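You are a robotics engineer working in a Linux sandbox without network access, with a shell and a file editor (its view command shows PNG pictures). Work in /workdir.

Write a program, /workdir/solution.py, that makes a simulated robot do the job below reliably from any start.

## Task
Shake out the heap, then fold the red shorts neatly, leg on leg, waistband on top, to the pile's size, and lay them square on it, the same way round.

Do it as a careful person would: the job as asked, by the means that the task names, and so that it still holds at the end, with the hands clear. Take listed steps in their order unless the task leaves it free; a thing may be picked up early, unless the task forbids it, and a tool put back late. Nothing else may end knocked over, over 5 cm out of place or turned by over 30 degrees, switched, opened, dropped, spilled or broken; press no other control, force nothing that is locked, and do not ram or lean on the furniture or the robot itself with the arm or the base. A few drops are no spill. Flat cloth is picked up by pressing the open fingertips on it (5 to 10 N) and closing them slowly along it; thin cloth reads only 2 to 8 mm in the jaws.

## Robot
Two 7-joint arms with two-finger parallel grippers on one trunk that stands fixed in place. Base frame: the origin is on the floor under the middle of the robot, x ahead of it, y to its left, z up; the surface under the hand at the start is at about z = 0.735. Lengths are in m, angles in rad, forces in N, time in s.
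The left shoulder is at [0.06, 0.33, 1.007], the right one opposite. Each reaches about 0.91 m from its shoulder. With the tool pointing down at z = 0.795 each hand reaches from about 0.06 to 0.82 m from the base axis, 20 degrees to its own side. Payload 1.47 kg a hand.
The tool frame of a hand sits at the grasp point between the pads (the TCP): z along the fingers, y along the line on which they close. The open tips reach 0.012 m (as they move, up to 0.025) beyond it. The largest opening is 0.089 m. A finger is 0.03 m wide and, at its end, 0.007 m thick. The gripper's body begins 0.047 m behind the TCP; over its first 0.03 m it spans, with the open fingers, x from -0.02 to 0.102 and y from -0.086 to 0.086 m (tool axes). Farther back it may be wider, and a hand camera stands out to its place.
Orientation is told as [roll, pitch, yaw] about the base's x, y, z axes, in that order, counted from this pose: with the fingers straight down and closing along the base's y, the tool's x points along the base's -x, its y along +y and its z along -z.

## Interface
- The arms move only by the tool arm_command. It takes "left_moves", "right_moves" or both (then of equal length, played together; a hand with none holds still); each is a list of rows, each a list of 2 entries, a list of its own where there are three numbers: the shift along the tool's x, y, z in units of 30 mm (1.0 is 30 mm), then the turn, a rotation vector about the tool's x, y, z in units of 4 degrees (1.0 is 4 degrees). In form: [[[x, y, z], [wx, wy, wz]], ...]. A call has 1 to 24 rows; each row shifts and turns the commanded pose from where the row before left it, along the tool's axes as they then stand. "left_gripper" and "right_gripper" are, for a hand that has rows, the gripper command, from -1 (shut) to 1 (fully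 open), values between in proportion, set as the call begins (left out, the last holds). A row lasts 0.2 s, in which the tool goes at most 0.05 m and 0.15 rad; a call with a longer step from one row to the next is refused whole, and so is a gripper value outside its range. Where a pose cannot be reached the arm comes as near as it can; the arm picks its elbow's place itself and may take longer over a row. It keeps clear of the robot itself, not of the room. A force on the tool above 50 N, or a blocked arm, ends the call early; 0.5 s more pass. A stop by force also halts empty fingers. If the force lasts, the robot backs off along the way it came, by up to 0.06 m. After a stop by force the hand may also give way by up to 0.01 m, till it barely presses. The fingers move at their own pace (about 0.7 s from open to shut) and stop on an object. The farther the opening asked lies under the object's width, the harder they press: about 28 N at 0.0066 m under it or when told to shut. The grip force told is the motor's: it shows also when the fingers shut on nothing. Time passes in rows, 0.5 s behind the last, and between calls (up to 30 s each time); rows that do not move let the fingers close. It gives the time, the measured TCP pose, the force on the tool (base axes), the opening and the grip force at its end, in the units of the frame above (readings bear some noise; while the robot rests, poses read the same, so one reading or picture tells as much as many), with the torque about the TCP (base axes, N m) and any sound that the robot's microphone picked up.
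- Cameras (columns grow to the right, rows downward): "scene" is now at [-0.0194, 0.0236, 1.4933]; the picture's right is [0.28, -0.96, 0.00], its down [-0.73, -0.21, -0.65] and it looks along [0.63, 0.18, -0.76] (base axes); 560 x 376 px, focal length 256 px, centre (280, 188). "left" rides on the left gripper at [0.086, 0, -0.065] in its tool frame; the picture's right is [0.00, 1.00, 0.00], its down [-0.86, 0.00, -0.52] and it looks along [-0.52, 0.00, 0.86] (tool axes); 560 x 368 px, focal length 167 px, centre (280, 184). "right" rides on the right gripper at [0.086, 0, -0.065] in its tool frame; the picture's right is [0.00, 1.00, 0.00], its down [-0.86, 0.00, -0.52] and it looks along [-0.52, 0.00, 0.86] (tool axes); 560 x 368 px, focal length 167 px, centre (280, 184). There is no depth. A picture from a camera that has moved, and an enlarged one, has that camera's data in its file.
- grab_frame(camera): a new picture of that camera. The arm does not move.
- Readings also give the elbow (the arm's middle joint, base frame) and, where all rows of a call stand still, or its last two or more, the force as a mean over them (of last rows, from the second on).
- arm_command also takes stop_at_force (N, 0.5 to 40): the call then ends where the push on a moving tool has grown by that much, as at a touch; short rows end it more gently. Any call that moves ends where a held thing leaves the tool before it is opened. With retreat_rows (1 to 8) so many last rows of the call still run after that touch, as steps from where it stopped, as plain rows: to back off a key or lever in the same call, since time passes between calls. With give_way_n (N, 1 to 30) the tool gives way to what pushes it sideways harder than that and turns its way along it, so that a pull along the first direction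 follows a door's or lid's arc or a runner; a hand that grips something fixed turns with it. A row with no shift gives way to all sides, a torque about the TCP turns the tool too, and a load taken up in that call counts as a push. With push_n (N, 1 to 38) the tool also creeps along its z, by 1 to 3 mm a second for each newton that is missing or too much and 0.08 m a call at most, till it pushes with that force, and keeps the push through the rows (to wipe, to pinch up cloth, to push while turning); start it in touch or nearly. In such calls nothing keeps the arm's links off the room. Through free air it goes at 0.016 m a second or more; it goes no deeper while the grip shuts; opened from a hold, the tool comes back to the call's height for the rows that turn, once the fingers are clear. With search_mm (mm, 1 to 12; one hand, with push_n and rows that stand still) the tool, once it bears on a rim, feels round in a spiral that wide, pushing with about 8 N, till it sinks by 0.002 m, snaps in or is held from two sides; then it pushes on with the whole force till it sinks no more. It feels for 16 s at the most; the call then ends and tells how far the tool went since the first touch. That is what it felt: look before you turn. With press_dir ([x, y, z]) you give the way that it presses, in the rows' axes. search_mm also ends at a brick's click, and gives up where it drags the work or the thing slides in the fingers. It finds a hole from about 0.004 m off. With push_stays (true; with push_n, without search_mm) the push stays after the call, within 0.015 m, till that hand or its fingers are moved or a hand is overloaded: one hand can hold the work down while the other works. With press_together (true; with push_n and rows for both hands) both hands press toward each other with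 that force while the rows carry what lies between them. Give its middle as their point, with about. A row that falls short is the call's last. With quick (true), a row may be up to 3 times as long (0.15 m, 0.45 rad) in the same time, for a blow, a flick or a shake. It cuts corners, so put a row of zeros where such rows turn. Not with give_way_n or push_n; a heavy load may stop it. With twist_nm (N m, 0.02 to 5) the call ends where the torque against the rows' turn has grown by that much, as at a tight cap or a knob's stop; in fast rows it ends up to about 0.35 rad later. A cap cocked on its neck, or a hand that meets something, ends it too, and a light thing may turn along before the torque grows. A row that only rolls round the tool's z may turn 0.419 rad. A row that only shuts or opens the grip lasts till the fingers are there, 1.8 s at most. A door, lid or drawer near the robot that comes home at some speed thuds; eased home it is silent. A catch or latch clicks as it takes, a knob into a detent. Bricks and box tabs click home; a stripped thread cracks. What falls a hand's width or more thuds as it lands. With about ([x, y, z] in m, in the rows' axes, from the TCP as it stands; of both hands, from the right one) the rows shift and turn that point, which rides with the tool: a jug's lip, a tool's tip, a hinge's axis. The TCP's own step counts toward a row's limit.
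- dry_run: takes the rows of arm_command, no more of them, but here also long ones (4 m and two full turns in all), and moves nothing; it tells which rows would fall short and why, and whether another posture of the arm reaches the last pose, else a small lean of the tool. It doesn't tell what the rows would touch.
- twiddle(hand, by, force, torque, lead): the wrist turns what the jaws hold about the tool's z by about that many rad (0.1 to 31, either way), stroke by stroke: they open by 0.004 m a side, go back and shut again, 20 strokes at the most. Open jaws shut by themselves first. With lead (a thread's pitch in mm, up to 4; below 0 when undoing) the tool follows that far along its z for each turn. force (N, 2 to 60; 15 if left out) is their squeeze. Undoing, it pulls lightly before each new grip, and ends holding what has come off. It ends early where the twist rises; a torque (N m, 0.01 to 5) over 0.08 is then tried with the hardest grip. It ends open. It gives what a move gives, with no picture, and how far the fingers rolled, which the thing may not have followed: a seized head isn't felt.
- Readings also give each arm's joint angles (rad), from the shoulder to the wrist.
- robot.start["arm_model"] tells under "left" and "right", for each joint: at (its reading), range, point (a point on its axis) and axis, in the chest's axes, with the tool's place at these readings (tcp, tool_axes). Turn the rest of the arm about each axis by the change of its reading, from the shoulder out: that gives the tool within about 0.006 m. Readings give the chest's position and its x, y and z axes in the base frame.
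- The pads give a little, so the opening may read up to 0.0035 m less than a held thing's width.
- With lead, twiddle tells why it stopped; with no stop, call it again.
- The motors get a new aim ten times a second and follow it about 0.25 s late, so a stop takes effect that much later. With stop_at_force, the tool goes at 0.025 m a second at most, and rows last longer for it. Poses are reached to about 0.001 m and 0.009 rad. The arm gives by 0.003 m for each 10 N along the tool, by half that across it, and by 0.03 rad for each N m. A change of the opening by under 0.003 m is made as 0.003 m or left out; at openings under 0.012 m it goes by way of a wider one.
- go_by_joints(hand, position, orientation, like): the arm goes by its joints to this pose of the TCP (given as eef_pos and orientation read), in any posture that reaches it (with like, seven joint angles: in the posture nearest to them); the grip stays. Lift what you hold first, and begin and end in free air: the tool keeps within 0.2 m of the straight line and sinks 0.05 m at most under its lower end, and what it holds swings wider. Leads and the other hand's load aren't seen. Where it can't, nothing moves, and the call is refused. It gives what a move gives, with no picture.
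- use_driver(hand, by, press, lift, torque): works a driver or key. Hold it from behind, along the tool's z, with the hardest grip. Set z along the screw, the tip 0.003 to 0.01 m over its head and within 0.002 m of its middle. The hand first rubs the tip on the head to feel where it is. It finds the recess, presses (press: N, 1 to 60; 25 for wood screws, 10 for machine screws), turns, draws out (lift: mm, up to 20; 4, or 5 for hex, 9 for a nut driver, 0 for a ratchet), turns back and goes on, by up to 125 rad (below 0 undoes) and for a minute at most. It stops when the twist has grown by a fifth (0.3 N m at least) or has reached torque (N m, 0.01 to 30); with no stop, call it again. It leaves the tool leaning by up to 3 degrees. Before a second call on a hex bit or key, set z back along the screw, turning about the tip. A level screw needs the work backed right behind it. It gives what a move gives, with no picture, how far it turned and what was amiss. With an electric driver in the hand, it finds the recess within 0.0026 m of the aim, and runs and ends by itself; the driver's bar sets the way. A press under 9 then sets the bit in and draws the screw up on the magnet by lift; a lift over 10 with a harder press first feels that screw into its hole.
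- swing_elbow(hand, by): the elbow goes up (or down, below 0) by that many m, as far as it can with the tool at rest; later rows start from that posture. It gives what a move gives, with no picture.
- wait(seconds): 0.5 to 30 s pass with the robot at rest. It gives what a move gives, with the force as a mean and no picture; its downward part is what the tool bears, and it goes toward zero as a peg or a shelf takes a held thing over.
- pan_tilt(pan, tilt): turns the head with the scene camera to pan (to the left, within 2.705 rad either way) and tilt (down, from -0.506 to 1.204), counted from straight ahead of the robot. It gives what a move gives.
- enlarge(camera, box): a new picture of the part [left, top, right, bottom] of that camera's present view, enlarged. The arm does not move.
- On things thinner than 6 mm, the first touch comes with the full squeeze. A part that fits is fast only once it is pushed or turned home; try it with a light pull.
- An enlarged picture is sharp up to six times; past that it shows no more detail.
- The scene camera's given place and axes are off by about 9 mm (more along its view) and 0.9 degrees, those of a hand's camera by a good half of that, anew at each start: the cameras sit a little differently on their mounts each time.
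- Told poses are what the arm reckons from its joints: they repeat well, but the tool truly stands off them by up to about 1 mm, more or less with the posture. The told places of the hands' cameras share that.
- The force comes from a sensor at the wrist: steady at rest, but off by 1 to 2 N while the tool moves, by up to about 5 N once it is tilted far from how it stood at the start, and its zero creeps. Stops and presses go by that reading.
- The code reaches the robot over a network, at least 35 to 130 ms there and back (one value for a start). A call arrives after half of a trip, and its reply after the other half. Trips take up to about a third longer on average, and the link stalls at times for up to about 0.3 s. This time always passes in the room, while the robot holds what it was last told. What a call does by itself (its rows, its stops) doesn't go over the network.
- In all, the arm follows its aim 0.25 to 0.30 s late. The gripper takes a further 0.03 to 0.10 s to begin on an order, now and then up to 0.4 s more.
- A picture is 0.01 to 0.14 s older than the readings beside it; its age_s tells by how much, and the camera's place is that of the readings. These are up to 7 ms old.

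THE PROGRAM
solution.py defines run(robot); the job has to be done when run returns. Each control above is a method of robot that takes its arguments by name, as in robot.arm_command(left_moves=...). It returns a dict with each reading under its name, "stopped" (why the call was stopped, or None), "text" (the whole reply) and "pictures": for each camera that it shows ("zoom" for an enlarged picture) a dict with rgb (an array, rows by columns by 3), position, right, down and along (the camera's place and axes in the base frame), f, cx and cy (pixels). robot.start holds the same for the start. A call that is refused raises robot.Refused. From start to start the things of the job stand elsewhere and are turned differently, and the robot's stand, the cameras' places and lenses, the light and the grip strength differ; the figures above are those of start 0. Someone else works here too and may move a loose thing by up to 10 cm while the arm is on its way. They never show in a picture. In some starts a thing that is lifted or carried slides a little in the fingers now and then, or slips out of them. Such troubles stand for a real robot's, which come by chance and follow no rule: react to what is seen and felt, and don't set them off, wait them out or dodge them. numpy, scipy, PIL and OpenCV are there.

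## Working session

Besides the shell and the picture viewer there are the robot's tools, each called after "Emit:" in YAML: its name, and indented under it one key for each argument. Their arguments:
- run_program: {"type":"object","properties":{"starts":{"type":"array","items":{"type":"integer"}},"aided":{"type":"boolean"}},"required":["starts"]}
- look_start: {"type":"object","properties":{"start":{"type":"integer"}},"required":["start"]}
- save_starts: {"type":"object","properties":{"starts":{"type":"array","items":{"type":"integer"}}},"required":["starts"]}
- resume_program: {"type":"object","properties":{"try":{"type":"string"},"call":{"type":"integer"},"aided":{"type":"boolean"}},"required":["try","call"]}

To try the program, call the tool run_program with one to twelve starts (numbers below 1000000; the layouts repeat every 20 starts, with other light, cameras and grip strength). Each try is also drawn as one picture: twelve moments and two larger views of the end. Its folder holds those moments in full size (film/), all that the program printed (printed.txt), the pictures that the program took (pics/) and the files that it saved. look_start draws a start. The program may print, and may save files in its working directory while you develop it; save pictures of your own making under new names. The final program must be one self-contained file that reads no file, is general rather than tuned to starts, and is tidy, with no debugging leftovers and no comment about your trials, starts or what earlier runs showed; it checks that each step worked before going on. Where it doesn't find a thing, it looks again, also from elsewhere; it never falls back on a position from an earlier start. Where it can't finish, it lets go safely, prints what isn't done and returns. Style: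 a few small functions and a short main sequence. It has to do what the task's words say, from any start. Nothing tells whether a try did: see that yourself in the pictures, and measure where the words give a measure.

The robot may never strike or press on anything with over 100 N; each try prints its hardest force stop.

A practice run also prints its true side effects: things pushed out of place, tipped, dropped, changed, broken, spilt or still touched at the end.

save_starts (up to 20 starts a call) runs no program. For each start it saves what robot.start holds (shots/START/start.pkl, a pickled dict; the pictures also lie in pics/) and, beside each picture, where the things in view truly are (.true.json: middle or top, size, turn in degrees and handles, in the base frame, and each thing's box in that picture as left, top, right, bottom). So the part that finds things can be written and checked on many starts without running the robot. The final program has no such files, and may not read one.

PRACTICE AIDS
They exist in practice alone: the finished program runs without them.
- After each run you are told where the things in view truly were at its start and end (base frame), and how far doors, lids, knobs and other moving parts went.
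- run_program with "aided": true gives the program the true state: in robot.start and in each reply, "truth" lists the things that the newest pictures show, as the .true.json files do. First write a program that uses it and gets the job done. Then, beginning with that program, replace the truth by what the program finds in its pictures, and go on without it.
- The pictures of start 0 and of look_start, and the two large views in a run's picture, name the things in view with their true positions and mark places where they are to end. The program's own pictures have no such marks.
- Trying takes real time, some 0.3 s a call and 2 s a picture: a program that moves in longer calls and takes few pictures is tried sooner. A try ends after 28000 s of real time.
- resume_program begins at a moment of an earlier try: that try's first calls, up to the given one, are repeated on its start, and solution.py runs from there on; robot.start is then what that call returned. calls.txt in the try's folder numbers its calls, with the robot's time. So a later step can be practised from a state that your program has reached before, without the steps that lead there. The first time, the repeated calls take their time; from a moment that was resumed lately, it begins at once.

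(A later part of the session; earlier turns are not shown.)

```bash
cd /workdir && cat core.py
```

```text
"""Shake out the red shorts, fold them leg on leg and crosswise, and lay them on their pile."""
import contextlib
import itertools

import cv2
import numpy as np
from scipy.optimize import least_squares
from scipy.spatial.transform import Rotation

HANDS = ("left", "right")
SIDE = {"left": 1, "right": -1}
SHOULDER = {hand: np.array([0.06, 0.33 * SIDE[hand], 1.007]) for hand in HANDS}
TABLE, PILE_TOP = 0.735, 0.767
FOLD, SLANT = 0.265, 0.2
WIDE, OPEN, NARROW, SHUT = 1.0, 0.3, -0.3, -1.0
UPRIGHT = [-0.6, -0.3, 0.0, 2.2, 0.0, 1.3, -0.7]


class Setback(Exception):
    """A step did not work out."""


def require(condition, otherwise):
    if not condition:
        raise Setback(otherwise)


def heading(angle):
    return np.array([np.cos(angle), np.sin(angle)])


def bearing(vector):
    return np.arctan2(vector[1], vector[0])


def wrap(angle, middle=0.0):
    return (angle - middle + np.pi) % (2 * np.pi) - np.pi + middle


# Arms. A pose is [x, y, z, yaw, lean along x, lean along y]; at yaw 0 the hand's camera is on the far side.

def attitude(pose):
    return Rotation.from_rotvec([pose[5], -pose[4], 0]) * Rotation.from_euler("xz", [np.pi, pose[3]])


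def overreach(hand, poses, shortest=0.28, longest=0.61):
    """How far the wrist would lie outside the shell round the shoulder that it can reach."""
    tilt = np.linalg.norm(poses[:, 4:], axis=1, keepdims=True)
    axis = np.hstack([poses[:, 4:] * np.sinc(tilt / np.pi), -np.cos(tilt)])
    wrist = poses[:, :3] - 0.247 * axis - SHOULDER[hand]
    along = (wrist * axis).sum(1)
    span = np.hypot(along, np.linalg.norm(np.cross(wrist, axis), axis=1) - 0.076)
    return np.maximum(span - longest, shortest - span).clip(0)


LEANS = np.array([[0, 0, 0, 0, a, b] for a in np.arange(-60, 61) for b in np.arange(-60, 61)]) * 0.03


def within_reach(hand, pose):
    """The pose, leaned by as little as brings it within reach."""
    if overreach(hand, pose[None], 0.21, 0.63)[0] == 0 and pose[2] < TABLE + 0.16:
        return pose
    poses = pose + LEANS
    return poses[np.argmin(np.linalg.norm(LEANS, axis=1) + 60 * overreach(hand, poses))]


def eased(hand, pose):
    """The pose, pointing no farther from the shoulder than leaves the wrist bent."""
    out, height = pose[:2] - SHOULDER[hand][:2], pose[2] - TABLE
    most = max(0.07 + 2.2 * height, 1.1 * np.linalg.norm(out) + 1.3 * height - 0.33)
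    excess = max(0, pose[4:] @ heading(bearing(out)) - most)
    return pose - [0, 0, 0, 0, *(excess * heading(bearing(out)))]


def pinch_pose(hand, z, spot, yaw, slack, lean=0.0):
    """A pose with both fingertips level at spot, turned from yaw by at most slack."""
    lean = eased(hand, np.array([*spot, z, yaw, *(lean * heading(yaw))]))[4:] @ heading(yaw)
    turn, tilt = (a.ravel() for a in np.meshgrid(np.linspace(-slack, slack, 21), np.arange(-0.45, 0.86, 0.05)))
    poses = np.array([[*spot, z, yaw + a, *(b * heading(yaw + a))] for a, b in zip(turn, tilt)])
    miss = overreach(hand, poses, 0.215, 0.628) + (abs(poses[:, 3] - bearing(spot - SHOULDER[hand][:2])) > 2.8)
    best = np.argmin(abs(turn) + 0.8 * abs(tilt - lean) + 100 * miss)
    require(miss[best] < 0.008, "the cloth lies out of reach")
    return poses[best]


class Arms:
    def __init__(self, robot):
        self.robot, self.now, self.holding = robot, robot.start, set()

    def place(self, hand):
        return np.array(self.now[hand + "_eef_pos"])

    def axes(self, hand):
        return Rotation.from_euler("xyz", self.now[hand + "_orientation"]) * Rotation.from_euler("y", np.pi)

    def pose(self, hand):
        place, finger = self.place(hand), self.axes(hand).apply([0, 0, 1])
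        lean = np.arccos(np.clip(-finger[2], -1, 1)) * heading(bearing(finger))
        yaw = bearing((Rotation.from_rotvec([-lean[1], lean[0], 0]) * self.axes(hand)).apply([1, 0, 0]))
        wound = bearing(place - SHOULDER[hand]) + SIDE[hand] * self.now[hand + "_joint angles"][6]
        return np.array([*place, wrap(yaw, wound), *lean])

    def raised(self, hand, by):
        return self.pose(hand) + [0, 0, by, 0, 0, 0]

    def twist(self, hand):
        """How far the upper arm is rolled away from carrying the elbow upright."""
        return abs(self.now[hand + "_joint angles"][2])

    def yaws(self):
        return {hand: self.pose(hand)[3] for hand in HANDS}

    def middle(self):
        return (self.place("left") + self.place("right"))[:2] / 2

    def width(self):
        return np.linalg.norm(self.place("left") - self.place("right"))

    def send(self, rows, grip=None, **options):
        """One call with these rows for each hand; notes any cloth that has left the fingers."""
        for hand in rows:
            options[hand + "_moves"] = rows[hand]
            if grip is not None:
                options[hand + "_gripper"] = float(grip)
        self.now = self.robot.arm_command(**options)
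        lost = {hand for hand in self.holding if self.now[hand + "_opening"] < 0.001}
        self.holding -= lost
        require(not lost, "the cloth slipped from the fingers")

    def stay(self, hands, rows=1, **options):
        self.send({hand: [[[0, 0, 0], [0, 0, 0]]] * rows for hand in hands}, **options)

    def trace(self, ways, step):
        """Poses for each hand, one a row, along straight lines through the waypoints."""
        hands = list(ways[0])
        goal = np.array([self.pose(hand) for hand in hands])
        path = [goal]
        for way in ways:
            start, goal = goal, np.array([way[hand] for hand in hands], float)
            for coarse in between(start, goal, step, 0.12):
                leaned = np.array([within_reach(hand, pose) for hand, pose in zip(hands, coarse)])
                path += between(path[-1], leaned, 0.048, 0.145)
        return {hand: [poses[i] for poses in path[1:]] for i, hand in enumerate(hands)}

    def rows(self, hand, poses):
        place, axes, rows = self.place(hand), self.axes(hand), []
        for pose in poses:
            shift, turn = axes.inv().apply(pose[:3] - place), (axes.inv() * attitude(pose)).as_rotvec()
            shift *= min(1, 0.0495 / max(np.linalg.norm(shift), 1e-9))
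            turn *= min(1, 0.149 / max(np.linalg.norm(turn), 1e-9))
            rows.append([(shift / 0.03).tolist(), (turn / np.radians(4)).tolist()])
            place, axes = place + axes.apply(shift), axes * Rotation.from_rotvec(turn)
        return rows

    def move(self, *ways, step=0.045, **options):
        """Go through the waypoints, each {hand: pose}, and make sure of having arrived."""
        path = self.trace(ways, step)
        for first in range(0, len(next(iter(path.values()))), 24):
            part = {hand: poses[first:first + 24] for hand, poses in path.items()}
            self.send({hand: self.rows(hand, poses) for hand, poses in part.items()}, **options)
            if "stop_at_force" in options and self.now["stopped"]:
                return
            require(all(np.linalg.norm(self.place(hand) - poses[-1][:3]) < 0.03 for hand, poses in part.items()),
                    "an arm did not get through")

    def shake(self, by):
        rows = {}
        for hand in self.holding:
            shift, rest = self.axes(hand).inv().apply(by) / 0.03, [0, 0, 0]
            rows[hand] = [[shift.tolist(), rest], [rest, rest], [(-shift).tolist(), rest], [rest, rest]] * 2
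        self.send(rows, quick=True)

    def gather(self, spots, opening, closing, floor=TABLE, hover=0.1, force=7):
        """Press the open fingertips on the cloth and close them along it; spots: {hand: (place, yaw, slack)}."""
        self.park([hand for hand in spots if self.twist(hand) > 1.4])
        poses = {hand: pinch_pose(hand, floor + 0.024, *spot) for hand, spot in spots.items()}
        above = {hand: pose + [0, 0, hover, 0, 0, 0] for hand, pose in poses.items()}
        near = {hand: pose - [*attitude(pose).apply([0, 0, 0.011]), 0, 0, 0] for hand, pose in poses.items()}
        self.move({hand: self.raised(hand, max(0, above[hand][2] - self.place(hand)[2])) for hand in poses},
                  above, near, grip=opening)
        for _ in range(3):
            self.stay(poses, 6, push_n=force)
            if all(self.now[hand + "_wrist_force"][2] > force / 2 for hand in poses):
                break
        for grip in np.linspace(opening, closing, 1 + int(np.ceil((opening - closing) / 0.7)))[1:]:
            self.stay(poses, grip=grip, push_n=force)

    def pinch(self, spots, opening=OPEN, **options):
        self.gather(spots, opening, SHUT, **options)
        self.holding |= {hand for hand in spots if self.now[hand + "_opening"] > 0.001}
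        require(self.holding >= set(spots), "the fingers missed the cloth")

    def let_go(self, hands, opening=OPEN):
        self.holding -= set(hands)
        self.stay(hands, grip=opening)

    def park(self, hands=HANDS):
        """Take empty hands up and out of the head camera's view, and untwist their arms."""
        if hands:
            self.move({hand: self.raised(hand, max(0, 0.9 - self.place(hand)[2])) for hand in hands},
                      {hand: [0.4, 0.63 * SIDE[hand], 1.02, 0, 0, 0] for hand in hands}, grip=OPEN)
        for hand in hands:
            if self.twist(hand) > 0.9:
                with contextlib.suppress(self.robot.Refused):
                    self.now = self.robot.go_by_joints(hand=hand, position=self.now[hand + "_eef_pos"],
                                                       orientation=self.now[hand + "_orientation"], like=UPRIGHT)


def between(start, goal, step, turn):
    """Even steps from start to goal, for several poses at once."""
    change = goal - start
    turning = abs(change[:, 3]) + np.linalg.norm(change[:, 4:], axis=1)
    count = int(np.ceil(max(np.linalg.norm(change[:, :3], axis=1).max() / step, turning.max() / turn) - 1e-6))
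    return [start + change * (k + 1) / max(count, 1) for k in range(max(count, 1))]


# Pictures. Masks are maps of the table seen from straight above.

CELL = 0.0025
MAP_Y, MAP_X = np.meshgrid(0.9 - CELL * np.arange(720), 1.1 - CELL * np.arange(400))


def project(camera, points):
    ray = np.asarray(points, float) - camera["position"]
    across = np.stack([ray @ camera["right"], ray @ camera["down"]], -1)
    return [camera["cx"], camera["cy"]] + camera["f"] * across / (ray @ camera["along"])[..., None]


def corrected(camera, error):
    turn = Rotation.from_rotvec(error[3:]).as_matrix()
    return dict(camera, position=camera["position"] + error[:3],
                **{axis: turn @ camera[axis] for axis in ("right", "down", "along")})


def from_above(camera, z):
    pixel = project(camera, np.dstack([MAP_X, MAP_Y, np.full_like(MAP_X, z)])).astype(np.float32) - 0.5
    return cv2.remap(cv2.GaussianBlur(camera["rgb"], (0, 0), 0.7), pixel, None, cv2.INTER_LINEAR).astype(np.float32)


def disc(radius):
    return cv2.getStructuringElement(cv2.MORPH_ELLIPSE, (2 * round(radius / CELL) + 1,) * 2)


def red(top):
    mask = ((top[..., 1] < 0.58 * top[..., 0]) & (top[..., 2] < 0.7 * top[..., 0]) & (top[..., 0] > 25)).astype(np.uint8)
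    return cv2.morphologyEx(cv2.morphologyEx(mask, cv2.MORPH_CLOSE, disc(0.003)), cv2.MORPH_OPEN, disc(0.005))


def patches(mask, least):
    """The connected parts of at least that area, largest first."""
    _, labels, stats, _ = cv2.connectedComponentsWithStats(mask)
    return [(labels == i).astype(np.uint8) for i in 1 + np.argsort(-stats[1:, 4]) if stats[i, 4] * CELL ** 2 >= least]


def points(mask):
    return np.column_stack([MAP_X[mask > 0], MAP_Y[mask > 0]])


def filled(polygon):
    cells = np.round(([0.9, 1.1] - np.asarray(polygon)[:, ::-1]) / CELL * 16).astype(np.int32)
    return cv2.fillPoly(np.zeros(MAP_X.shape, np.uint8), [cells], 1, shift=4)


def corner(mask, angle):
    """The mask's farthest tip in that direction, and the direction from it into the cloth."""
    cloth = points(mask)
    out = cloth @ heading(angle)
    tip = cloth[out > out.max() - 0.004].mean(0)
    return tip, bearing(cloth[np.linalg.norm(cloth - tip, axis=1) < 0.06].mean(0) - tip)


def around(spot, radius):
    return (np.hypot(MAP_X - spot[0], MAP_Y - spot[1]) < radius).astype(np.uint8)


def table_top(top):
    """The mask of the table as far as it is bare or under red cloth."""
    cloth = red(top) & (abs(MAP_Y) < 0.6)
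    ring = cv2.dilate(cloth, disc(0.06)) > cv2.dilate(cloth, disc(0.025))
    smooth = cv2.GaussianBlur(top, (0, 0), 1.5) + 1
    colour = np.dstack([smooth[..., 1:] / smooth[..., :1], np.log(smooth[..., 0])])
    wood = (abs(colour - np.median(colour[ring], 0)) < [0.06, 0.11, 0.4]).all(-1).astype(np.uint8)
    tops = patches(cv2.morphologyEx(wood, cv2.MORPH_OPEN, disc(0.015)), 0.1)
    require(tops, "the table is not in view")
    table = filled(cv2.convexHull(points(tops[0]).astype(np.float32))[:, 0])
    return cv2.morphologyEx(tops[0] | cloth & table, cv2.MORPH_CLOSE, disc(0.035))


def finger_end(pixels, direction, depth):
    """How far the pixels reach in that direction, and where the middle of their end lies across it."""
    along, across = pixels @ direction, pixels @ [-direction[1], direction[0]]
    end = across[along > along.max() - depth]
    return np.array([along.max(), (end.min() + end.max()) / 2])


def fingertip_misfit(picture, place, axes):
    """A function of the camera's error: how far the shut fingertips are seen from where they are."""
    at, scale = project(picture, place), picture["f"] / np.linalg.norm(place - picture["position"])
    direction = heading(bearing(project(picture, place + axes.apply([0, 0, 0.01])) - at))
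    rgb = cv2.GaussianBlur(picture["rgb"], (0, 0), 1.2).astype(float)
    dark = (rgb.max(-1) < 0.5 * np.percentile(rgb[..., 0], 70)) & (np.ptp(rgb, axis=-1) < 0.25 * rgb.max(-1) + 4)
    dark = cv2.morphologyEx(dark.astype(np.uint8), cv2.MORPH_OPEN, np.ones((7, 7)))
    count, labels, stats, middles = cv2.connectedComponentsWithStats(dark)
    large = [i for i in range(1, count) if stats[i, 4] > (0.02 * scale) ** 2]
    if not large:
        return lambda error: np.zeros(2)
    finger = min(large, key=lambda i: np.linalg.norm(middles[i] - at + 0.015 * scale * direction))
    seen = finger_end(np.argwhere(labels == finger)[:, ::-1] + 0.5, direction, 0.018 * scale)
    tips = place + axes.apply(list(itertools.product((-0.015, 0.015), (-0.007, 0.007), (0.012, 0.022))))
    return lambda error: (finger_end(project(corrected(picture, error), tips), direction, 0.018 * scale) - seen) / scale


class Scene:
    """What the head camera tells about the table, the pile and the shorts."""

    def __init__(self, robot, arms):
        self.robot, self.error = robot, np.zeros(6)
        robot.pan_tilt(pan=0.1, tilt=0.9)
        self.camera = robot.grab_frame(camera="scene")["pictures"]["scene"]
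        self.calibrate(arms)
        arms.park()
        self.survey()

    def zoom(self, low, high):
        box = np.clip([*low, *high], 0, self.camera["rgb"].shape[1::-1] * 2).astype(int).tolist()
< truncated lines 327-362 >
...) - 0.11, pile.max(0) + 0.11)
        outline = red(from_above(picture, TABLE + 0.005))
        for part in patches(outline & red(from_above(picture, PILE_TOP)), 0.05):
            footprint = points(part)
            _, sides, turn = cv2.minAreaRect(footprint.astype(np.float32))
            if (part & self.pile).any() and 0.24 < min(sides) < 0.29 < max(sides) < 0.34:
                self.pile, self.pile_left = outline & cv2.dilate(part, disc(0.045)), footprint[:, 1].max()
                self.pile_angle = np.radians((turn + 45) % 90 - 45 + 2.3)
                ahead, left = heading(self.pile_angle), heading(self.pile_angle + np.pi / 2)
                self.pile_corner = (footprint @ ahead).min() * ahead + (footprint @ left).max() * left
                return True
        return False

    def shorts(self, heights=(0.005,)):
        """The mask of the shorts, as far as they are red when taken to lie at each of these heights."""
        picture = self.view([self.near - 0.02, self.pile_left - 0.1], [self.near + 0.62, self.left])
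        mask = self.table & ~cv2.dilate(self.pile, disc(0.01))
        for height in heights:
            mask &= red(from_above(picture, TABLE + height))
        found = patches(mask, 0.005)
        require(found, "the shorts are not in view")
        return found[0]


# The job.

def grasp_heap(arms, scene):
    heap = scene.shorts((0.005, 0.04))
    depth = cv2.distanceTransform(heap, cv2.DIST_L2, 5)
    spot = points(depth > 0.9 * depth.max())
    spot = spot[np.argmin(np.linalg.norm(spot - spot.mean(0), axis=1))]
    pose = pinch_pose("left", TABLE + 0.075, spot, bearing(spot - SHOULDER["left"][:2]), 0.5)
    arms.move({"left": pose + [0, 0, 0.13, 0, 0, 0]}, {"left": pose}, grip=0.4)
    arms.stay(["left"], grip=SHUT)
    if arms.now["left_opening"] > 0.001:
        arms.holding.add("left")
    else:
        arms.pinch({"left": (spot, pose[3], 0.5)})


def drag_out(arms, scene):
    """Let the shorts hang from the left hand, shake them and draw them out along the table; gives their far tip."""
    x, end = max(scene.near + 0.19, 0.42), min(scene.left - 0.05, scene.pile_left + 0.72)
    arms.move({"left": arms.raised("left", 0.15)}, {"left": [x, end - 0.64, 1.4, 0, 0.5, -0.6]})
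    arms.shake([0, 0, -0.07])
    arms.move({"left": [x, end - 0.61, 1.36, 0, 0.4, -0.6]}, {"left": [x, end, TABLE + 0.05, 0, 0, -0.3]})
    return corner(scene.shorts(), -np.pi / 2)


def pair(middle, z, width, yaws, across=np.pi / 2, lean=0.0, inward=0.0):
    """Both hands a width apart, the left one in the direction across.

    The fingers point ahead by lean and toward each other by inward."""
    poses = {}
    for hand, inward in zip(HANDS, np.broadcast_to(inward, 2)):
        out = SIDE[hand] * heading(across)
        tilt = lean * heading(across - np.pi / 2) - inward * out
        poses[hand] = eased(hand, np.array([*(middle + width / 2 * out), z, yaws[hand], *tilt]))
    return poses


def shake_taut(arms, force):
    """Draw the held edge taut and shake the shorts; gives the hands' distance."""
    arms.move({hand: arms.pose(hand) + [0, 0.16 * SIDE[hand], 0, 0, 0, 0] for hand in HANDS}, stop_at_force=force)
    require(arms.now["stopped"], "the cloth does not come taut")
    width = arms.width()
    arms.shake([0, 0, -0.07])
    return width


def spread(arms, scene):
    """Shake the shorts between both hands and lay them out toward the robot, unless they hang by a side seam."""
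    yaws, by_waist = arms.yaws(), arms.width() < 0.4
    arms.move({hand: arms.raised(hand, 0.1) for hand in HANDS},
              pair([scene.near + 0.29, scene.lane], TABLE + 0.53, max(arms.width() - 0.015, 0.16), yaws, lean=0.9, inward=0.5))
    width = shake_taut(arms, 5 if by_waist else 4)
    if 0.42 < width < 0.545:
        return False
    y, z = max(scene.pile_left + 0.21, min(scene.lane - 0.02, 0.21)), TABLE + 0.04
    if width > 0.42:
        width, y, z = max(0.55, width - 0.12), scene.lane, TABLE + 0.055
    arms.move(pair([min(scene.near + 0.52, 0.79), min(y, scene.lane - 0.02)], TABLE + 0.48, width, yaws, lean=1.0, inward=0.5),
              pair([max(scene.near + 0.05, 0.275), y], z, width, yaws, inward=0.5))
    return True


def draw_near(arms, scene, cloth):
    """Draw the shorts toward the robot until their far end is within reach; gives their mask."""
    by = min(points(cloth)[:, 0].max() - 0.72, arms.middle()[0] - 0.28)
    if by < 0.02:
        return cloth
    arms.move({hand: eased(hand, arms.pose(hand) - [by, 0, 0, 0, 0, 0]) for hand in HANDS})
    return scene.shorts()


def centre_seam(arms, cloth):
    """Both ends of the centre seam, if the shorts lie open with their waistband between the hands."""
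    middle = arms.middle()
    band, gap = points(cloth & around(middle, 0.07)), points(around(middle + [0.31, 0], 0.09) > cloth)
    if arms.width() > 0.42 or cloth.sum() * CELL ** 2 < 0.135 or min(len(band), len(gap)) < 100:
        return None
    waist = np.array([np.percentile(band[:, 0], 1), middle[1]])
    crotch = gap[gap[:, 0] < gap[:, 0].min() + 0.008].mean(0)
    return (waist, crotch) if abs(crotch - waist - [0.245, 0]).max() < 0.04 else None


def pinch_far_corners(arms, cloth):
    """Change over to the two far corners, if there are two."""
    tips = {hand: corner(cloth, 0.6 * SIDE[hand])[0] for hand in HANDS}
    edge = tips["left"] - tips["right"]
    if min(tip[0] for tip in tips.values()) < arms.middle()[0] + 0.24 or np.linalg.norm(edge) < 0.3:
        return False
    arms.let_go(HANDS)
    across = bearing(edge)
    arms.pinch({hand: (tips[hand] + 0.018 * heading(across + np.pi / 2) - SIDE[hand] * 0.014 * heading(across),
                       across - np.pi * (hand == "left"), 1.2) for hand in HANDS})
    return True


def pinch_tip(arms, hand, tip, inward):
    if hand in arms.holding:
        arms.let_go([hand])
    arms.pinch({hand: (tip + 0.018 * heading(inward), wrap(2 * inward + np.pi) / 2, 1.57)})


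def shake_out(arms, scene):
    """Regrasp trailing tips until the shorts lie open, held by the waistband; gives their mask and centre seam."""
    if not arms.holding:
        grasp_heap(arms, scene)
    swapped = None
    for lay in range(16):
        if "right" not in arms.holding:
            tip, inward = drag_out(arms, scene)
            long = np.linalg.norm(tip - arms.place("left")[:2]) > 0.56
            pinch_tip(arms, "right" if lay and long else "left", tip, inward)
            continue
        if spread(arms, scene):
            cloth = scene.shorts()
            seam = centre_seam(arms, cloth)
            if seam:
                return cloth, *seam
            cloth = draw_near(arms, scene, cloth)
            if pinch_far_corners(arms, cloth):
                continue
            tip, inward = corner(cloth, 0)
            if tip[0] < arms.middle()[0] + 0.33 or arms.width() < 0.5:
                pinch_tip(arms, "left", tip, inward)
            elif swapped != lay - 1:
                pinch_tip(arms, min(HANDS, key=lambda hand: abs(arms.place(hand)[1] - tip[1])), tip, inward)
                swapped = lay
                continue
        arms.let_go(["right"])
        arms.park(["right"])
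    raise Setback("the shorts stay tangled")


def leg_gap(cloth, crotch, seam):
    """The middle and the width of the gap between the legs, from the crotch to a little short of the hems."""
    ahead, left = heading(seam), heading(seam + np.pi / 2)
    along, across = (points(cloth) - crotch) @ ahead, (points(cloth) - crotch) @ left
    middle, stations = 0.0, []
    for station in np.arange(0.01, 0.22, 0.005):
        row = np.sort(across[(abs(along - station) < 0.003) & (abs(across - middle) < 0.085)])
        if len(row) < 2 or row[0] > middle - 0.02 or row[-1] < middle + 0.02:
            break
        widths, middles = np.diff(row), (row[1:] + row[:-1]) / 2
        best = np.argmax(widths * (abs(middles - middle) < 0.02 + widths / 2))
        middle = middles[best] if widths[best] > 0.01 else middle
        stations.append((crotch + station * ahead + middle * left, widths[best]))
    require(len(stations) > 20, "the legs do not lie side by side")
    return stations[:-6]


def pinch_inner_hems(arms, scene, cloth, crotch, seam):
    """Draw the legs together with the left hand, step by step, until it can pinch both hems at once."""
    arms.let_go(["left"])
    for _ in range(4):
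        gap = leg_gap(cloth, crotch, seam)
        if gap[-1][1] < 0.05:
            arms.pinch({"left": (gap[-1][0], seam, 0.15)}, min(WIDE, OPEN + gap[-1][1] / 0.045))
            return
        spot, width = ([gap[0]] + [station for station in gap if station[1] < 0.064])[-1]
        closing = WIDE - min(width, 0.064) / 0.045
        arms.gather({"left": (spot, seam, 0.15)}, WIDE, closing)
        arms.move({"left": arms.raised("left", 0.015)})
        arms.move({"left": arms.raised("left", 0.04)}, {"left": arms.raised("left", 0.15) + [*(gap[-1][0] - spot), 0, 0, 0, 0]},
                  grip=min(WIDE, closing + 0.2))
        cloth = scene.shorts()
    raise Setback("the legs do not come together")


def pinch_in_line(arms, spot, yaw, **options):
    """With the left hand holding the far end of a fold, pinch its near end with the right one."""
    arms.move({"left": arms.raised("left", 0.012) + [0, 0.01, 0, 0, 0, -0.65], "right": arms.raised("right", 0.04)})
    arms.pinch({"right": (spot, yaw, 0.3, 0.35)}, hover=0.045, **options)


def lift_and_turn(arms, middle, z, across, **stance):
    """Lift the shorts by both hands and carry them, without slack, until the hands stand in the direction across."""
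    start, width = bearing(arms.place("left") - arms.place("right")), arms.width() - 0.004
    first = {"left": arms.raised("left", 0.02), "right": eased("right", arms.raised("right", 0.03) + [0, -0.01, 0, 0, 0, 0.4])}
    ways = [first]
    for share in (0.25, 0.5, 0.75, 1):
        turn = share * (across - start)
        way = pair(arms.middle() + share * (middle - arms.middle()), z - (z - TABLE) * (1 - share) ** 2.5, width,
                   {hand: first[hand][3] + turn for hand in HANDS}, start + turn, **stance)
        ways.append({hand: np.array([*way[hand][:4], *(first[hand] + share ** 2 * (way[hand] - first[hand]))[4:]]) for hand in HANDS})
    arms.move(*ways, step=0.04)


def release(arms, onward):
    """Open the fingers a little and stroke the held fold down."""
    arms.let_go(HANDS, NARROW)
    arms.move({hand: arms.pose(hand) + [*(0.035 * heading(onward)), 0.008, 0, 0, 0] for hand in HANDS},
              {hand: arms.pose(hand) + [*(0.05 * heading(onward)), 0.05, 0, 0, 0] for hand in HANDS})
    arms.park()


def fold_leg_on_leg(arms, scene, cloth, waist, crotch):
    """Lift the shorts along their middle, so that the halves fall together, and lay them down, waistband to the right."""
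    seam = bearing(crotch - waist)
    pinch_inner_hems(arms, scene, cloth, crotch, seam)
    arms.let_go(["right"])
    band = points(scene.shorts() & around(waist, 0.06)) - waist
    require(len(band) > 100, "the waistband is not in view")
    edge = np.percentile(band[abs(band @ heading(seam + np.pi / 2)) < 0.03] @ heading(seam), 1)
    pinch_in_line(arms, waist + (edge + V["waist"]) * heading(seam), seam)
    across = np.pi / 2 + SLANT
    end = np.array([min(0.66, scene.near + 0.39), scene.pile_left + 0.115 + arms.width() / 2])
    lift_and_turn(arms, end - 0.24 * heading(SLANT), TABLE + 0.39, across, inward=0.15)
    width, yaws = shake_taut(arms, 4), arms.yaws()
    arms.move(pair(end - min(0.4, end[0] - 0.25) * heading(SLANT), TABLE + 0.32, width, yaws, across, -0.5, 0.15),
              pair(end, TABLE + 0.036, width, yaws, across, inward=0.1))
    release(arms, SLANT)


def folded_piece(scene):
    """The shorts folded leg on leg: their points, and the direction along their folded edge to the waistband."""
    cloth = points(scene.shorts((0.003, 0.015)))
    along, across = cloth @ heading(SLANT - np.pi / 2), cloth @ heading(SLANT)
    require(0.42 < np.ptp(along) < 0.53 and 0.22 < np.ptp(across) < 0.35, "the shorts do not lie leg on leg")
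    stations = np.arange(along.min() + 0.04, along.max() - 0.03, 0.01)
    edge = [across[abs(along - station) < 0.004].max() for station in stations]
    return cloth, SLANT - np.pi / 2 + np.arctan(np.polyfit(stations, edge, 1)[0])


def fold_onto_pile(arms, scene):
    """Pick the shorts up along the crosswise fold and draw them onto the pile, waistband on top."""
    cloth, angle = folded_piece(scene)
    scene.measure_pile()
    angle -= V["skew"]
    ahead, left = heading(angle), heading(angle + np.pi / 2)
    fold = np.percentile(cloth @ ahead, 99) - FOLD
    edge = cloth[abs(cloth @ ahead - fold) < 0.01] @ left
    options = dict(opening=V["cross"], floor=TABLE + 0.006, force=9)
    arms.pinch({"left": (fold * ahead + (edge.max() - 0.02) * left, angle - np.pi / 2, 0.5, 0.25)}, **options)
    pinch_in_line(arms, fold * ahead + (edge.min() + V["side"]) * left, angle + np.pi / 2, **options)
    final, width = scene.pile_angle, arms.width() + 0.002
    goal = scene.pile_corner - (0.024 + width / 2) * heading(final + np.pi / 2) + 0.025 * heading(final)
    stretch = goal + width / 2 * heading(final + np.pi / 2) - SHOULDER["left"][:2]
    over = goal + heading(final) * max(s for s in np.arange(0, 0.26, 0.005) if np.linalg.norm(stretch + s * heading(final)) < 0.88)
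    lift_and_turn(arms, (arms.middle() + over) / 2, PILE_TOP + 0.32, final + np.pi / 2, lean=0.4, inward=0.3)
    yaws, across = arms.yaws(), final + np.pi / 2
    arms.shake([0, 0, -0.04])
    arms.move(pair(over, PILE_TOP + 0.31, width, yaws, across, 0.7, (0.4, 0.05)))
    arms.stay(HANDS, 3)
    arms.move(pair(over, PILE_TOP + 0.28, width, yaws, across, 0.7, (0.4, 0.05)),
              pair(goal + 0.03 * heading(final), PILE_TOP + 0.07, width, yaws, across, 0.45, (0.4, 0.05)),
              pair(goal, PILE_TOP + 0.042, width, yaws, across, 0.45, (0.4, 0.05)), step=0.03)
    release(arms, final + np.pi)
    scene.measure_pile()


def recover(arms, scene):
    """Leave the shorts in the left hand, or else on the free part of the table."""
    if arms.holding == {"right"}:
        arms.park(["left"])
        x, y = scene.near + 0.25, scene.pile_left + 0.22
        arms.move({"right": arms.raised("right", max(0, 1.0 - arms.place("right")[2]))}, {"right": [x, y, 1.35, 0, 0, 0]},
                  {"right": [x, y, TABLE + 0.15, 0, 0, 0]})
    arms.let_go(["right"])
    arms.park([hand for hand in HANDS if hand not in arms.holding])


def run(robot):
    arms = Arms(robot)
    scene = Scene(robot, arms)
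    for attempt in range(ATTEMPTS):
        try:
            if attempt:
                recover(arms, scene)
            fold_leg_on_leg(arms, scene, *shake_out(arms, scene))
            fold_onto_pile(arms, scene)
            return
        except Setback as setback:
            print("Starting over:", setback)


ATTEMPTS = 6
V = dict(waist=0.06, cross=0.4, side=0.022, skew=0.18)
```

```bash
cd /workdir && cat variant.py dev.py build.sh mock.py
```

```text
def _variant(n):
    k = [3, 7, 14, 2, 6, 16, 1, 10, 11, 12, 13, 17].index(n)
    V.update(skew=[0.15, 0.21][k % 2], side=[0.018, 0.026][k // 2 % 2])
    _log('variant', n, V)


# ---- development wrapper ----
import os as _os, re as _re, inspect as _inspect, pickle as _pickle, time as _time, traceback as _tb
_LOG = open('log.txt', 'w'); _T0 = _time.time(); _S = dict(n=0, k=0, truth=None, t=0)
def _log(*a):
    print(*a, file=_LOG, flush=True)
class _Over(Exception): pass
class _Proxy:
    def __init__(s, robot): s._r = robot; s.start = robot.start; s.Refused = robot.Refused; _S['truth'] = robot.start.get('truth'); _S['now'] = robot.start
    def __getattr__(s, name):
        f = getattr(s._r, name)
        def call(**kw):
            tag = '/'.join(x.function for x in _inspect.stack(0)[1:7][::-1] if x.function not in ('run', '_run', 'send', '<module>', 'zoom', 'view', 'wrapped', '_shorts', '_pile') )[-48:]
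            if _S['t'] > SIM_LIMIT: raise _Over()
            r = f(**kw); _S['n'] += 1
            if r.get('truth'): _S['truth'] = r['truth']
            if 'left_eef_pos' in r:
                _S['t'] = r['t'] - s.start['t']; _S['now'] = r
                a = Arms(s); a.now = r
                _log(f"#{_S['n']} [{tag}] t={r['t']} w={_time.time()-_T0:.0f}", *[f"{h[0]}:{np.round(a.pose(h),3).tolist()} F={r[h+'_wrist_force']} op={r[h+'_opening']}" for h in HANDS], (r.get('stopped') or '')[:150])
                _log('        q', np.round(r['left_joint angles'], 1).tolist(), np.round(r['right_joint angles'], 1).tolist())
            else: _log(f"#{_S['n']} [{tag}] {name}")
            if name == 'enlarge': _S['zoom'] = r['pictures']['zoom']
            return r
        return call
def _keep(self, name, mask=None):
    _S['k'] += 1
    t = _S['truth'] or []
    for x in t:
        if 'football' in x['name']: _log('     truth', {k: v for k, v in x.items() if k in ('own_corners', 'neck', 'lies_open', 'top_z')})
    _log('     pile', [(x['centre'], x['yaw']) for x in t if 'folded' in x['name']])
    _pickle.dump(dict(cam=corrected(_S['zoom'], self.error), truth=t, mask=None if mask is None else np.packbits(mask), n=_S['n'],
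                      now={k: v for k, v in _S['now'].items() if k not in ('pictures', 'truth', 'text')},
                      scene={k: (np.packbits(v) if k in ('table', 'pile') else v) for k, v in vars(self).items() if k not in ('robot', 'camera')}),
                 open(f"look{_S['k']:02d}_{name}.pkl", 'wb'))
_shorts0, _pile0 = Scene.shorts, Scene.measure_pile
def _shorts(self, *a, **k):
    m = None
    try:
        m = _shorts0(self, *a, **k); return m
    finally: _keep(self, _inspect.stack(0)[1].function, m)
def _pile(self, *a, **k):
    try: return _pile0(self, *a, **k)
    finally: _keep(self, 'pile')
Scene.shorts, Scene.measure_pile = _shorts, _pile
_scene0 = Scene.__init__
def _scene(self, *a): _S['scene'] = self; _scene0(self, *a)
Scene.__init__ = _scene
def _snap(name):
    sc = _S.get('scene')
    if sc is None or not hasattr(sc, 'pile_left'): return
    if 'shake' in name or 'stay' in name: sc.zoom(np.array([60, 0]), np.array([500, 340]))
    else: sc.view([sc.near - 0.02, sc.pile_left - (0.45 if any(x.function == 'fold_onto_pile' for x in _inspect.stack(0)) else 0.1)], [sc.near + 0.62, sc.left])
    _keep(sc, name)
def _after(cls, fn, callers):
    f0 = getattr(cls, fn)
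    def wrapped(self, *a, **k):
        who = _inspect.stack(0)[1].function
        if who == 'shake_taut': who = _inspect.stack(0)[2].function
        try: return f0(self, *a, **k)
        finally:
            if who in callers and _S['t'] <= SIM_LIMIT: _snap(f'x_{who}_{fn}')
    setattr(cls, fn, wrapped)
_after(Arms, 'pinch', ('pinch_inner_hems', 'pinch_in_line'))
_after(Arms, 'let_go', ('release',))
_after(Arms, 'shake', ('fold_leg_on_leg', 'fold_onto_pile'))
_after(Arms, 'stay', ('fold_onto_pile',))
_init0 = Setback.__init__
def _init(self, *a): _log('!!! SETBACK', *a); _init0(self, *a)
Setback.__init__ = _init
_run = run
def run(robot):
    _variant(int(_re.search(r'start(\d+)', _os.getcwd()).group(1)))
    try: _run(_Proxy(robot)); print('returned at', _S['t'])
    except _Over: print('time limit')
    except Exception: _log(_tb.format_exc()); print(_tb.format_exc()[-400:])
#!/bin/bash
cd /workdir; (cat core.py; echo "SIM_LIMIT = ${1:-330}"; cat variant.py dev.py) > solution.py; python3 -m py_compile solution.py && echo built
"""kinematic stand-in: checks reach, joint limits, link clearance and the program's logic"""
import os, pickle, sys, inspect, numpy as np, cv2
from scipy.spatial.transform import Rotation as R_
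import core as C
S0=pickle.load(open('shots/0/start.pkl','rb')); LAY=pickle.load(open('layouts.pkl','rb'))
GAP=[.56,.46,.53,.56,.56,.56,.5,.53,.56,.6,.49,.52,.51,.52,.58,.52,.49,.55,.56,.5]
CH=np.array([0,0,1.007])
def rod(a,t):
    K=np.array([[0,-a[2],a[1]],[a[2],0,-a[0]],[-a[1],a[0],0]]); return np.eye(3)+np.sin(t)*K+(1-np.cos(t))*K@K
class Arm:
    def __init__(s,h):
        m=S0['arm_model'][h]; s.h=h; s.q0=np.array(m['at']); s.P=np.array(m['point'])+CH; s.A=np.array(m['axis']); s.A/=np.linalg.norm(s.A,axis=1)[:,None]
        s.lim=np.array(m['range']); s.t=np.array(m['tcp'])+CH; s.R=R_.from_matrix(np.array(m['tool_axes']).T).as_matrix(); s.q=s.q0.copy()
    def fk(s,q):
        R=np.eye(3); t=np.zeros(3); P=[];A=[]
        for i in range(7):
            P.append(R@s.P[i]+t); A.append(R@s.A[i]); Q=rod(s.A[i],q[i]-s.q0[i]); t=t+R@(s.P[i]-Q@s.P[i]); R=R@Q
        return R@s.t+t,R@s.R,np.array(P),np.array(A)
    def ik(s,p,R):
        q=s.q.copy()
        for it in range(40):
            x,Q,P,A=s.fk(q); e=np.r_[p-x,0.3*R_.from_matrix(R@Q.T).as_rotvec()]
            if np.linalg.norm(e)<3e-4 and it>3: break
            J=np.vstack([np.cross(A,x-P).T,0.3*A.T]); Ji=J.T@np.linalg.inv(J@J.T+1e-4*np.eye(6))
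            d=Ji@e
            if it<3: d+=(np.eye(7)-Ji@J)@(-0.3*q*np.array([0,0,1,0,0.2,0,0]))
            q=np.clip(q+np.clip(d,-0.2,0.2),s.lim[:,0]+0.03,s.lim[:,1]-0.03)
        s.q=q; return np.linalg.norm(e)
    def caps(s):
        x,Q,P,A=s.fk(s.q)
        return [(P[0],P[3],0.06),(P[3],P[4],0.05),(P[4],x-0.247*Q[:,2],0.05),(x-0.247*Q[:,2],x-0.08*Q[:,2],0.045),(x-0.06*Q[:,2]+0.04*Q[:,1],x-0.06*Q[:,2]-0.04*Q[:,1],0.03),(x-0.07*Q[:,2],x-0.07*Q[:,2]+0.08*Q[:,0],0.025)]
U=np.linspace(0,1,12)[:,None]
def cd(a,b): return np.linalg.norm((a[0]+U*(a[1]-a[0]))[:,None]-(b[0]+U*(b[1]-b[0]))[None],axis=-1).min()-a[2]-b[2]
class Robot:
    class Refused(Exception): pass
    def __init__(s,st,verbose):
        s.a={h:Arm(h) for h in C.HANDS}; s.op={h:0.089 for h in C.HANDS}; s.t=0; s.v=verbose; s.st=st; s.taut=0.66; s.start=s.read(None); s.L=LAY[st]
    def read(s,stop,push=0):
        d=dict(t=s.t,stopped=stop)
        for h,a in s.a.items():
            x,Q,_,_=a.fk(a.q); d[h+'_eef_pos']=x.tolist(); d[h+'_orientation']=R_.from_matrix(Q@np.diag([-1.,1,-1])).as_euler('xyz').tolist()
            d[h+'_opening']=s.op[h]; d[h+'_wrist_force']=[0,0,push]; d[h+'_joint angles']=a.q.tolist()
        return d
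    def go_by_joints(s,hand,position,orientation,like):
        a=s.a[hand]; x,Q,_,_=a.fk(a.q); a.q=np.array(like); a.ik(x,Q); return s.read(None)
    def arm_command(s,**k):
        tag='/'.join(x.function for x in inspect.stack(0)[2:6][::-1] if x.function not in('run','move','<module>','main'))
        hs=[h for h in C.HANDS if h+'_moves' in k]; n=len(k[hs[0]+'_moves']); assert 1<=n<=24 and all(len(k[h+'_moves'])==n for h in hs)
        cur={h:s.a[h].fk(s.a[h].q)[:2] for h in hs}; f=3 if k.get('quick') else 1; stop=None; worst=dict(err=0,arm=9,body=9,low=9,wall=9,dq=0)
        for i in range(n):
            d0=np.linalg.norm(s.a['left'].fk(s.a['left'].q)[0]-s.a['right'].fk(s.a['right'].q)[0])
            for h in hs:
                v,w=map(np.array,k[h+'_moves'][i]); v=v*0.03; w=np.radians(4*w)
                assert np.linalg.norm(v)<=0.05*f and np.linalg.norm(w)<=0.15*f,(v,w)
                if 'stop_at_force' in k: v=v*min(1,max(0.0,s.taut-0.035-d0)/2/max(np.linalg.norm(v),1e-9))
                p,Q=cur[h]; cur[h]=(p+Q@v,Q@R_.from_rotvec(w).as_matrix()); q=s.a[h].q.copy()
                worst['err']=max(worst['err'],s.a[h].ik(*cur[h])); worst['dq']=max(worst['dq'],abs(q-s.a[h].q).max())
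            cl,cr=s.a['left'].caps(),s.a['right'].caps()
            worst['arm']=min(worst['arm'],min(cd(a,b) for a in cl for b in cr))
            body=[(np.array([0.06,y,0.7]),np.array([0.06,y,1.0]),0.065) for y in(0.33,-0.33)]+[(np.array([-0.05,0,1.0]),np.array([-0.05,0,1.5]),0.06)]
            worst['body']=min(worst['body'],min(cd(a,b) for a in cl[2:]+cr[2:] for b in body))
            worst['low']=min(worst['low'],min(min(a[0][2],a[1][2])-a[2]-0.735 for a in cl[1:]+cr[1:]))
            worst['wall']=min(worst['wall'],s.L['x0']+0.65-max(max(cur[h][0][0]+0.025 for h in hs),max(max(a[0][0],a[1][0])+a[2] for a in cl+cr)))
            s.t+=0.2
            if 'stop_at_force' in k and np.linalg.norm(cur['left'][0]-cur['right'][0])>s.taut-0.04: stop='asked'; break
        s.t+=0.6
        for h in hs:
            if h+'_gripper' in k: assert -1<=k[h+'_gripper']<=1; s.op[h]=max(0.004,(k[h+'_gripper']+1)/2*0.089)
        bad=worst['err']>0.005 or worst['arm']<0.03 or worst['body']<0.02 or worst['low']<0.015 or worst['wall']<0.06 or worst['dq']>0.7
        r=s.read(stop,k.get('push_n',0))
        if bad and 'stay' not in tag or s.v:
            A=C.Arms(s); A.now=r
            print(s.st,'BAD' if bad else '   ',f'{s.t:5.1f}',tag,{a:round(float(b),3) for a,b in worst.items()},*[f"{h[0]}{np.round(A.pose(h),2).tolist()} q{np.round(s.a[h].q,1).tolist()}" for h in hs])
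        return r
class Scene:
    def __init__(s,robot,arms):
        L=robot.L; s.r=robot; s.arms=arms; s.near=L['x0']; s.left=L['y1']; u=C.heading(L['A']); v=C.heading(L['A']+np.pi/2)
        s.pile_angle=L['A']; s.pile_corner=L['C']-0.133*u+0.161*v; s.pile_left=max(s.pile_corner[1],(s.pile_corner+0.257*u)[1]); s.n={}; s.lane=s.pile_left+GAP[robot.st]/2
        s.pile=C.filled([s.pile_corner,s.pile_corner+0.257*u,s.pile_corner+0.257*u-0.3*v,s.pile_corner-0.3*v]); s.table=C.filled([[s.near,s.left],[s.near+0.65,s.left],[s.near+.65,s.left-1.3],[s.near,s.left-1.3]])
        for left, right in (([0.45, 0.42, 0.91], [0.42, -0.02, 0.93]), ([0.62, 0.2, 0.93], [0.6, -0.2, 0.91]),([0.42, 0.1, 0.93], [0.42, -0.42, 0.91])):
            arms.move({"left": [*left, -1.1, 0.4, -0.8], "right": [*right, 1.1, 0.4, 0.8]}, grip=-1)
        arms.park()
    def measure_pile(s): return True
    def shorts(s,*a,**k):
        f=inspect.stack(0)[1].function; s.n[f]=n=s.n.get(f,0)+1; l=s.arms.place('left')[:2]; r=s.arms.place('right')[:2]; A=np.array
        if f=='grasp_heap': P=[A([s.near+0.24,s.pile_left+0.2])+0.11*C.heading(a) for a in np.arange(0,6.2,0.3)]
        if f=='drag_out': L=0.45 if n==1 else 0.62; P=[l,l+[0.08,-L+0.08],l+[0,-L],l+[-0.08,-L+0.08]]; s.r.taut=0.7
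        def opened(c,g): return [c+[-.01,.19],c+[0.45,0.26],c+[0.45,g],c+[0.245,0.01],c+[0.245,-0.01],c+[0.45,-g],c+[0.45,-0.26],c+[-.01,-.19]]
        if f=='draw_near': P=[p+[l[0]-s.l[0],0] for p in s.P]
        if f=='shake_out':
            c=(l+r)/2; s.c=c
            P=[l,r+[0.44,0.17],r] if n==1 else [l,l+[0.44,-0.17],r] if n==2 else [l,c+[0.46,0.19],c+[0.46,-0.19],r] if n==3 else opened(c,0.048)
            s.r.taut=0.7 if n<3 else 0.39; s.l,s.rr,s.P=l,r,P
            if n==2: s.r.taut=0.75
        if f in('pinch_inner_hems','fold_leg_on_leg'): P=opened(s.c,0.02); s.r.taut=0.45
        if f=='folded_piece':
            T=-np.pi/2+0.17; u=C.heading(T); v=C.heading(T+np.pi/2); N=A([min(0.68,s.near+0.4)+0.075,s.pile_left+0.06]); P=[N,N-0.27*u,N-0.46*u-0.045*v,N-0.46*u-0.285*v,N-0.27*u-0.27*v,N-0.19*v]
        return C.filled(P)&s.table
C.Scene=Scene
if __name__=='__main__':
    sts=[int(a) for a in sys.argv[1:]] or range(20)
    for st in sts:
        r=Robot(st,len(sts)==1); C.ATTEMPTS=1; C.VARIANT=int(os.environ.get('V',0)); C.run(r); print(st,'done',round(r.t))
```

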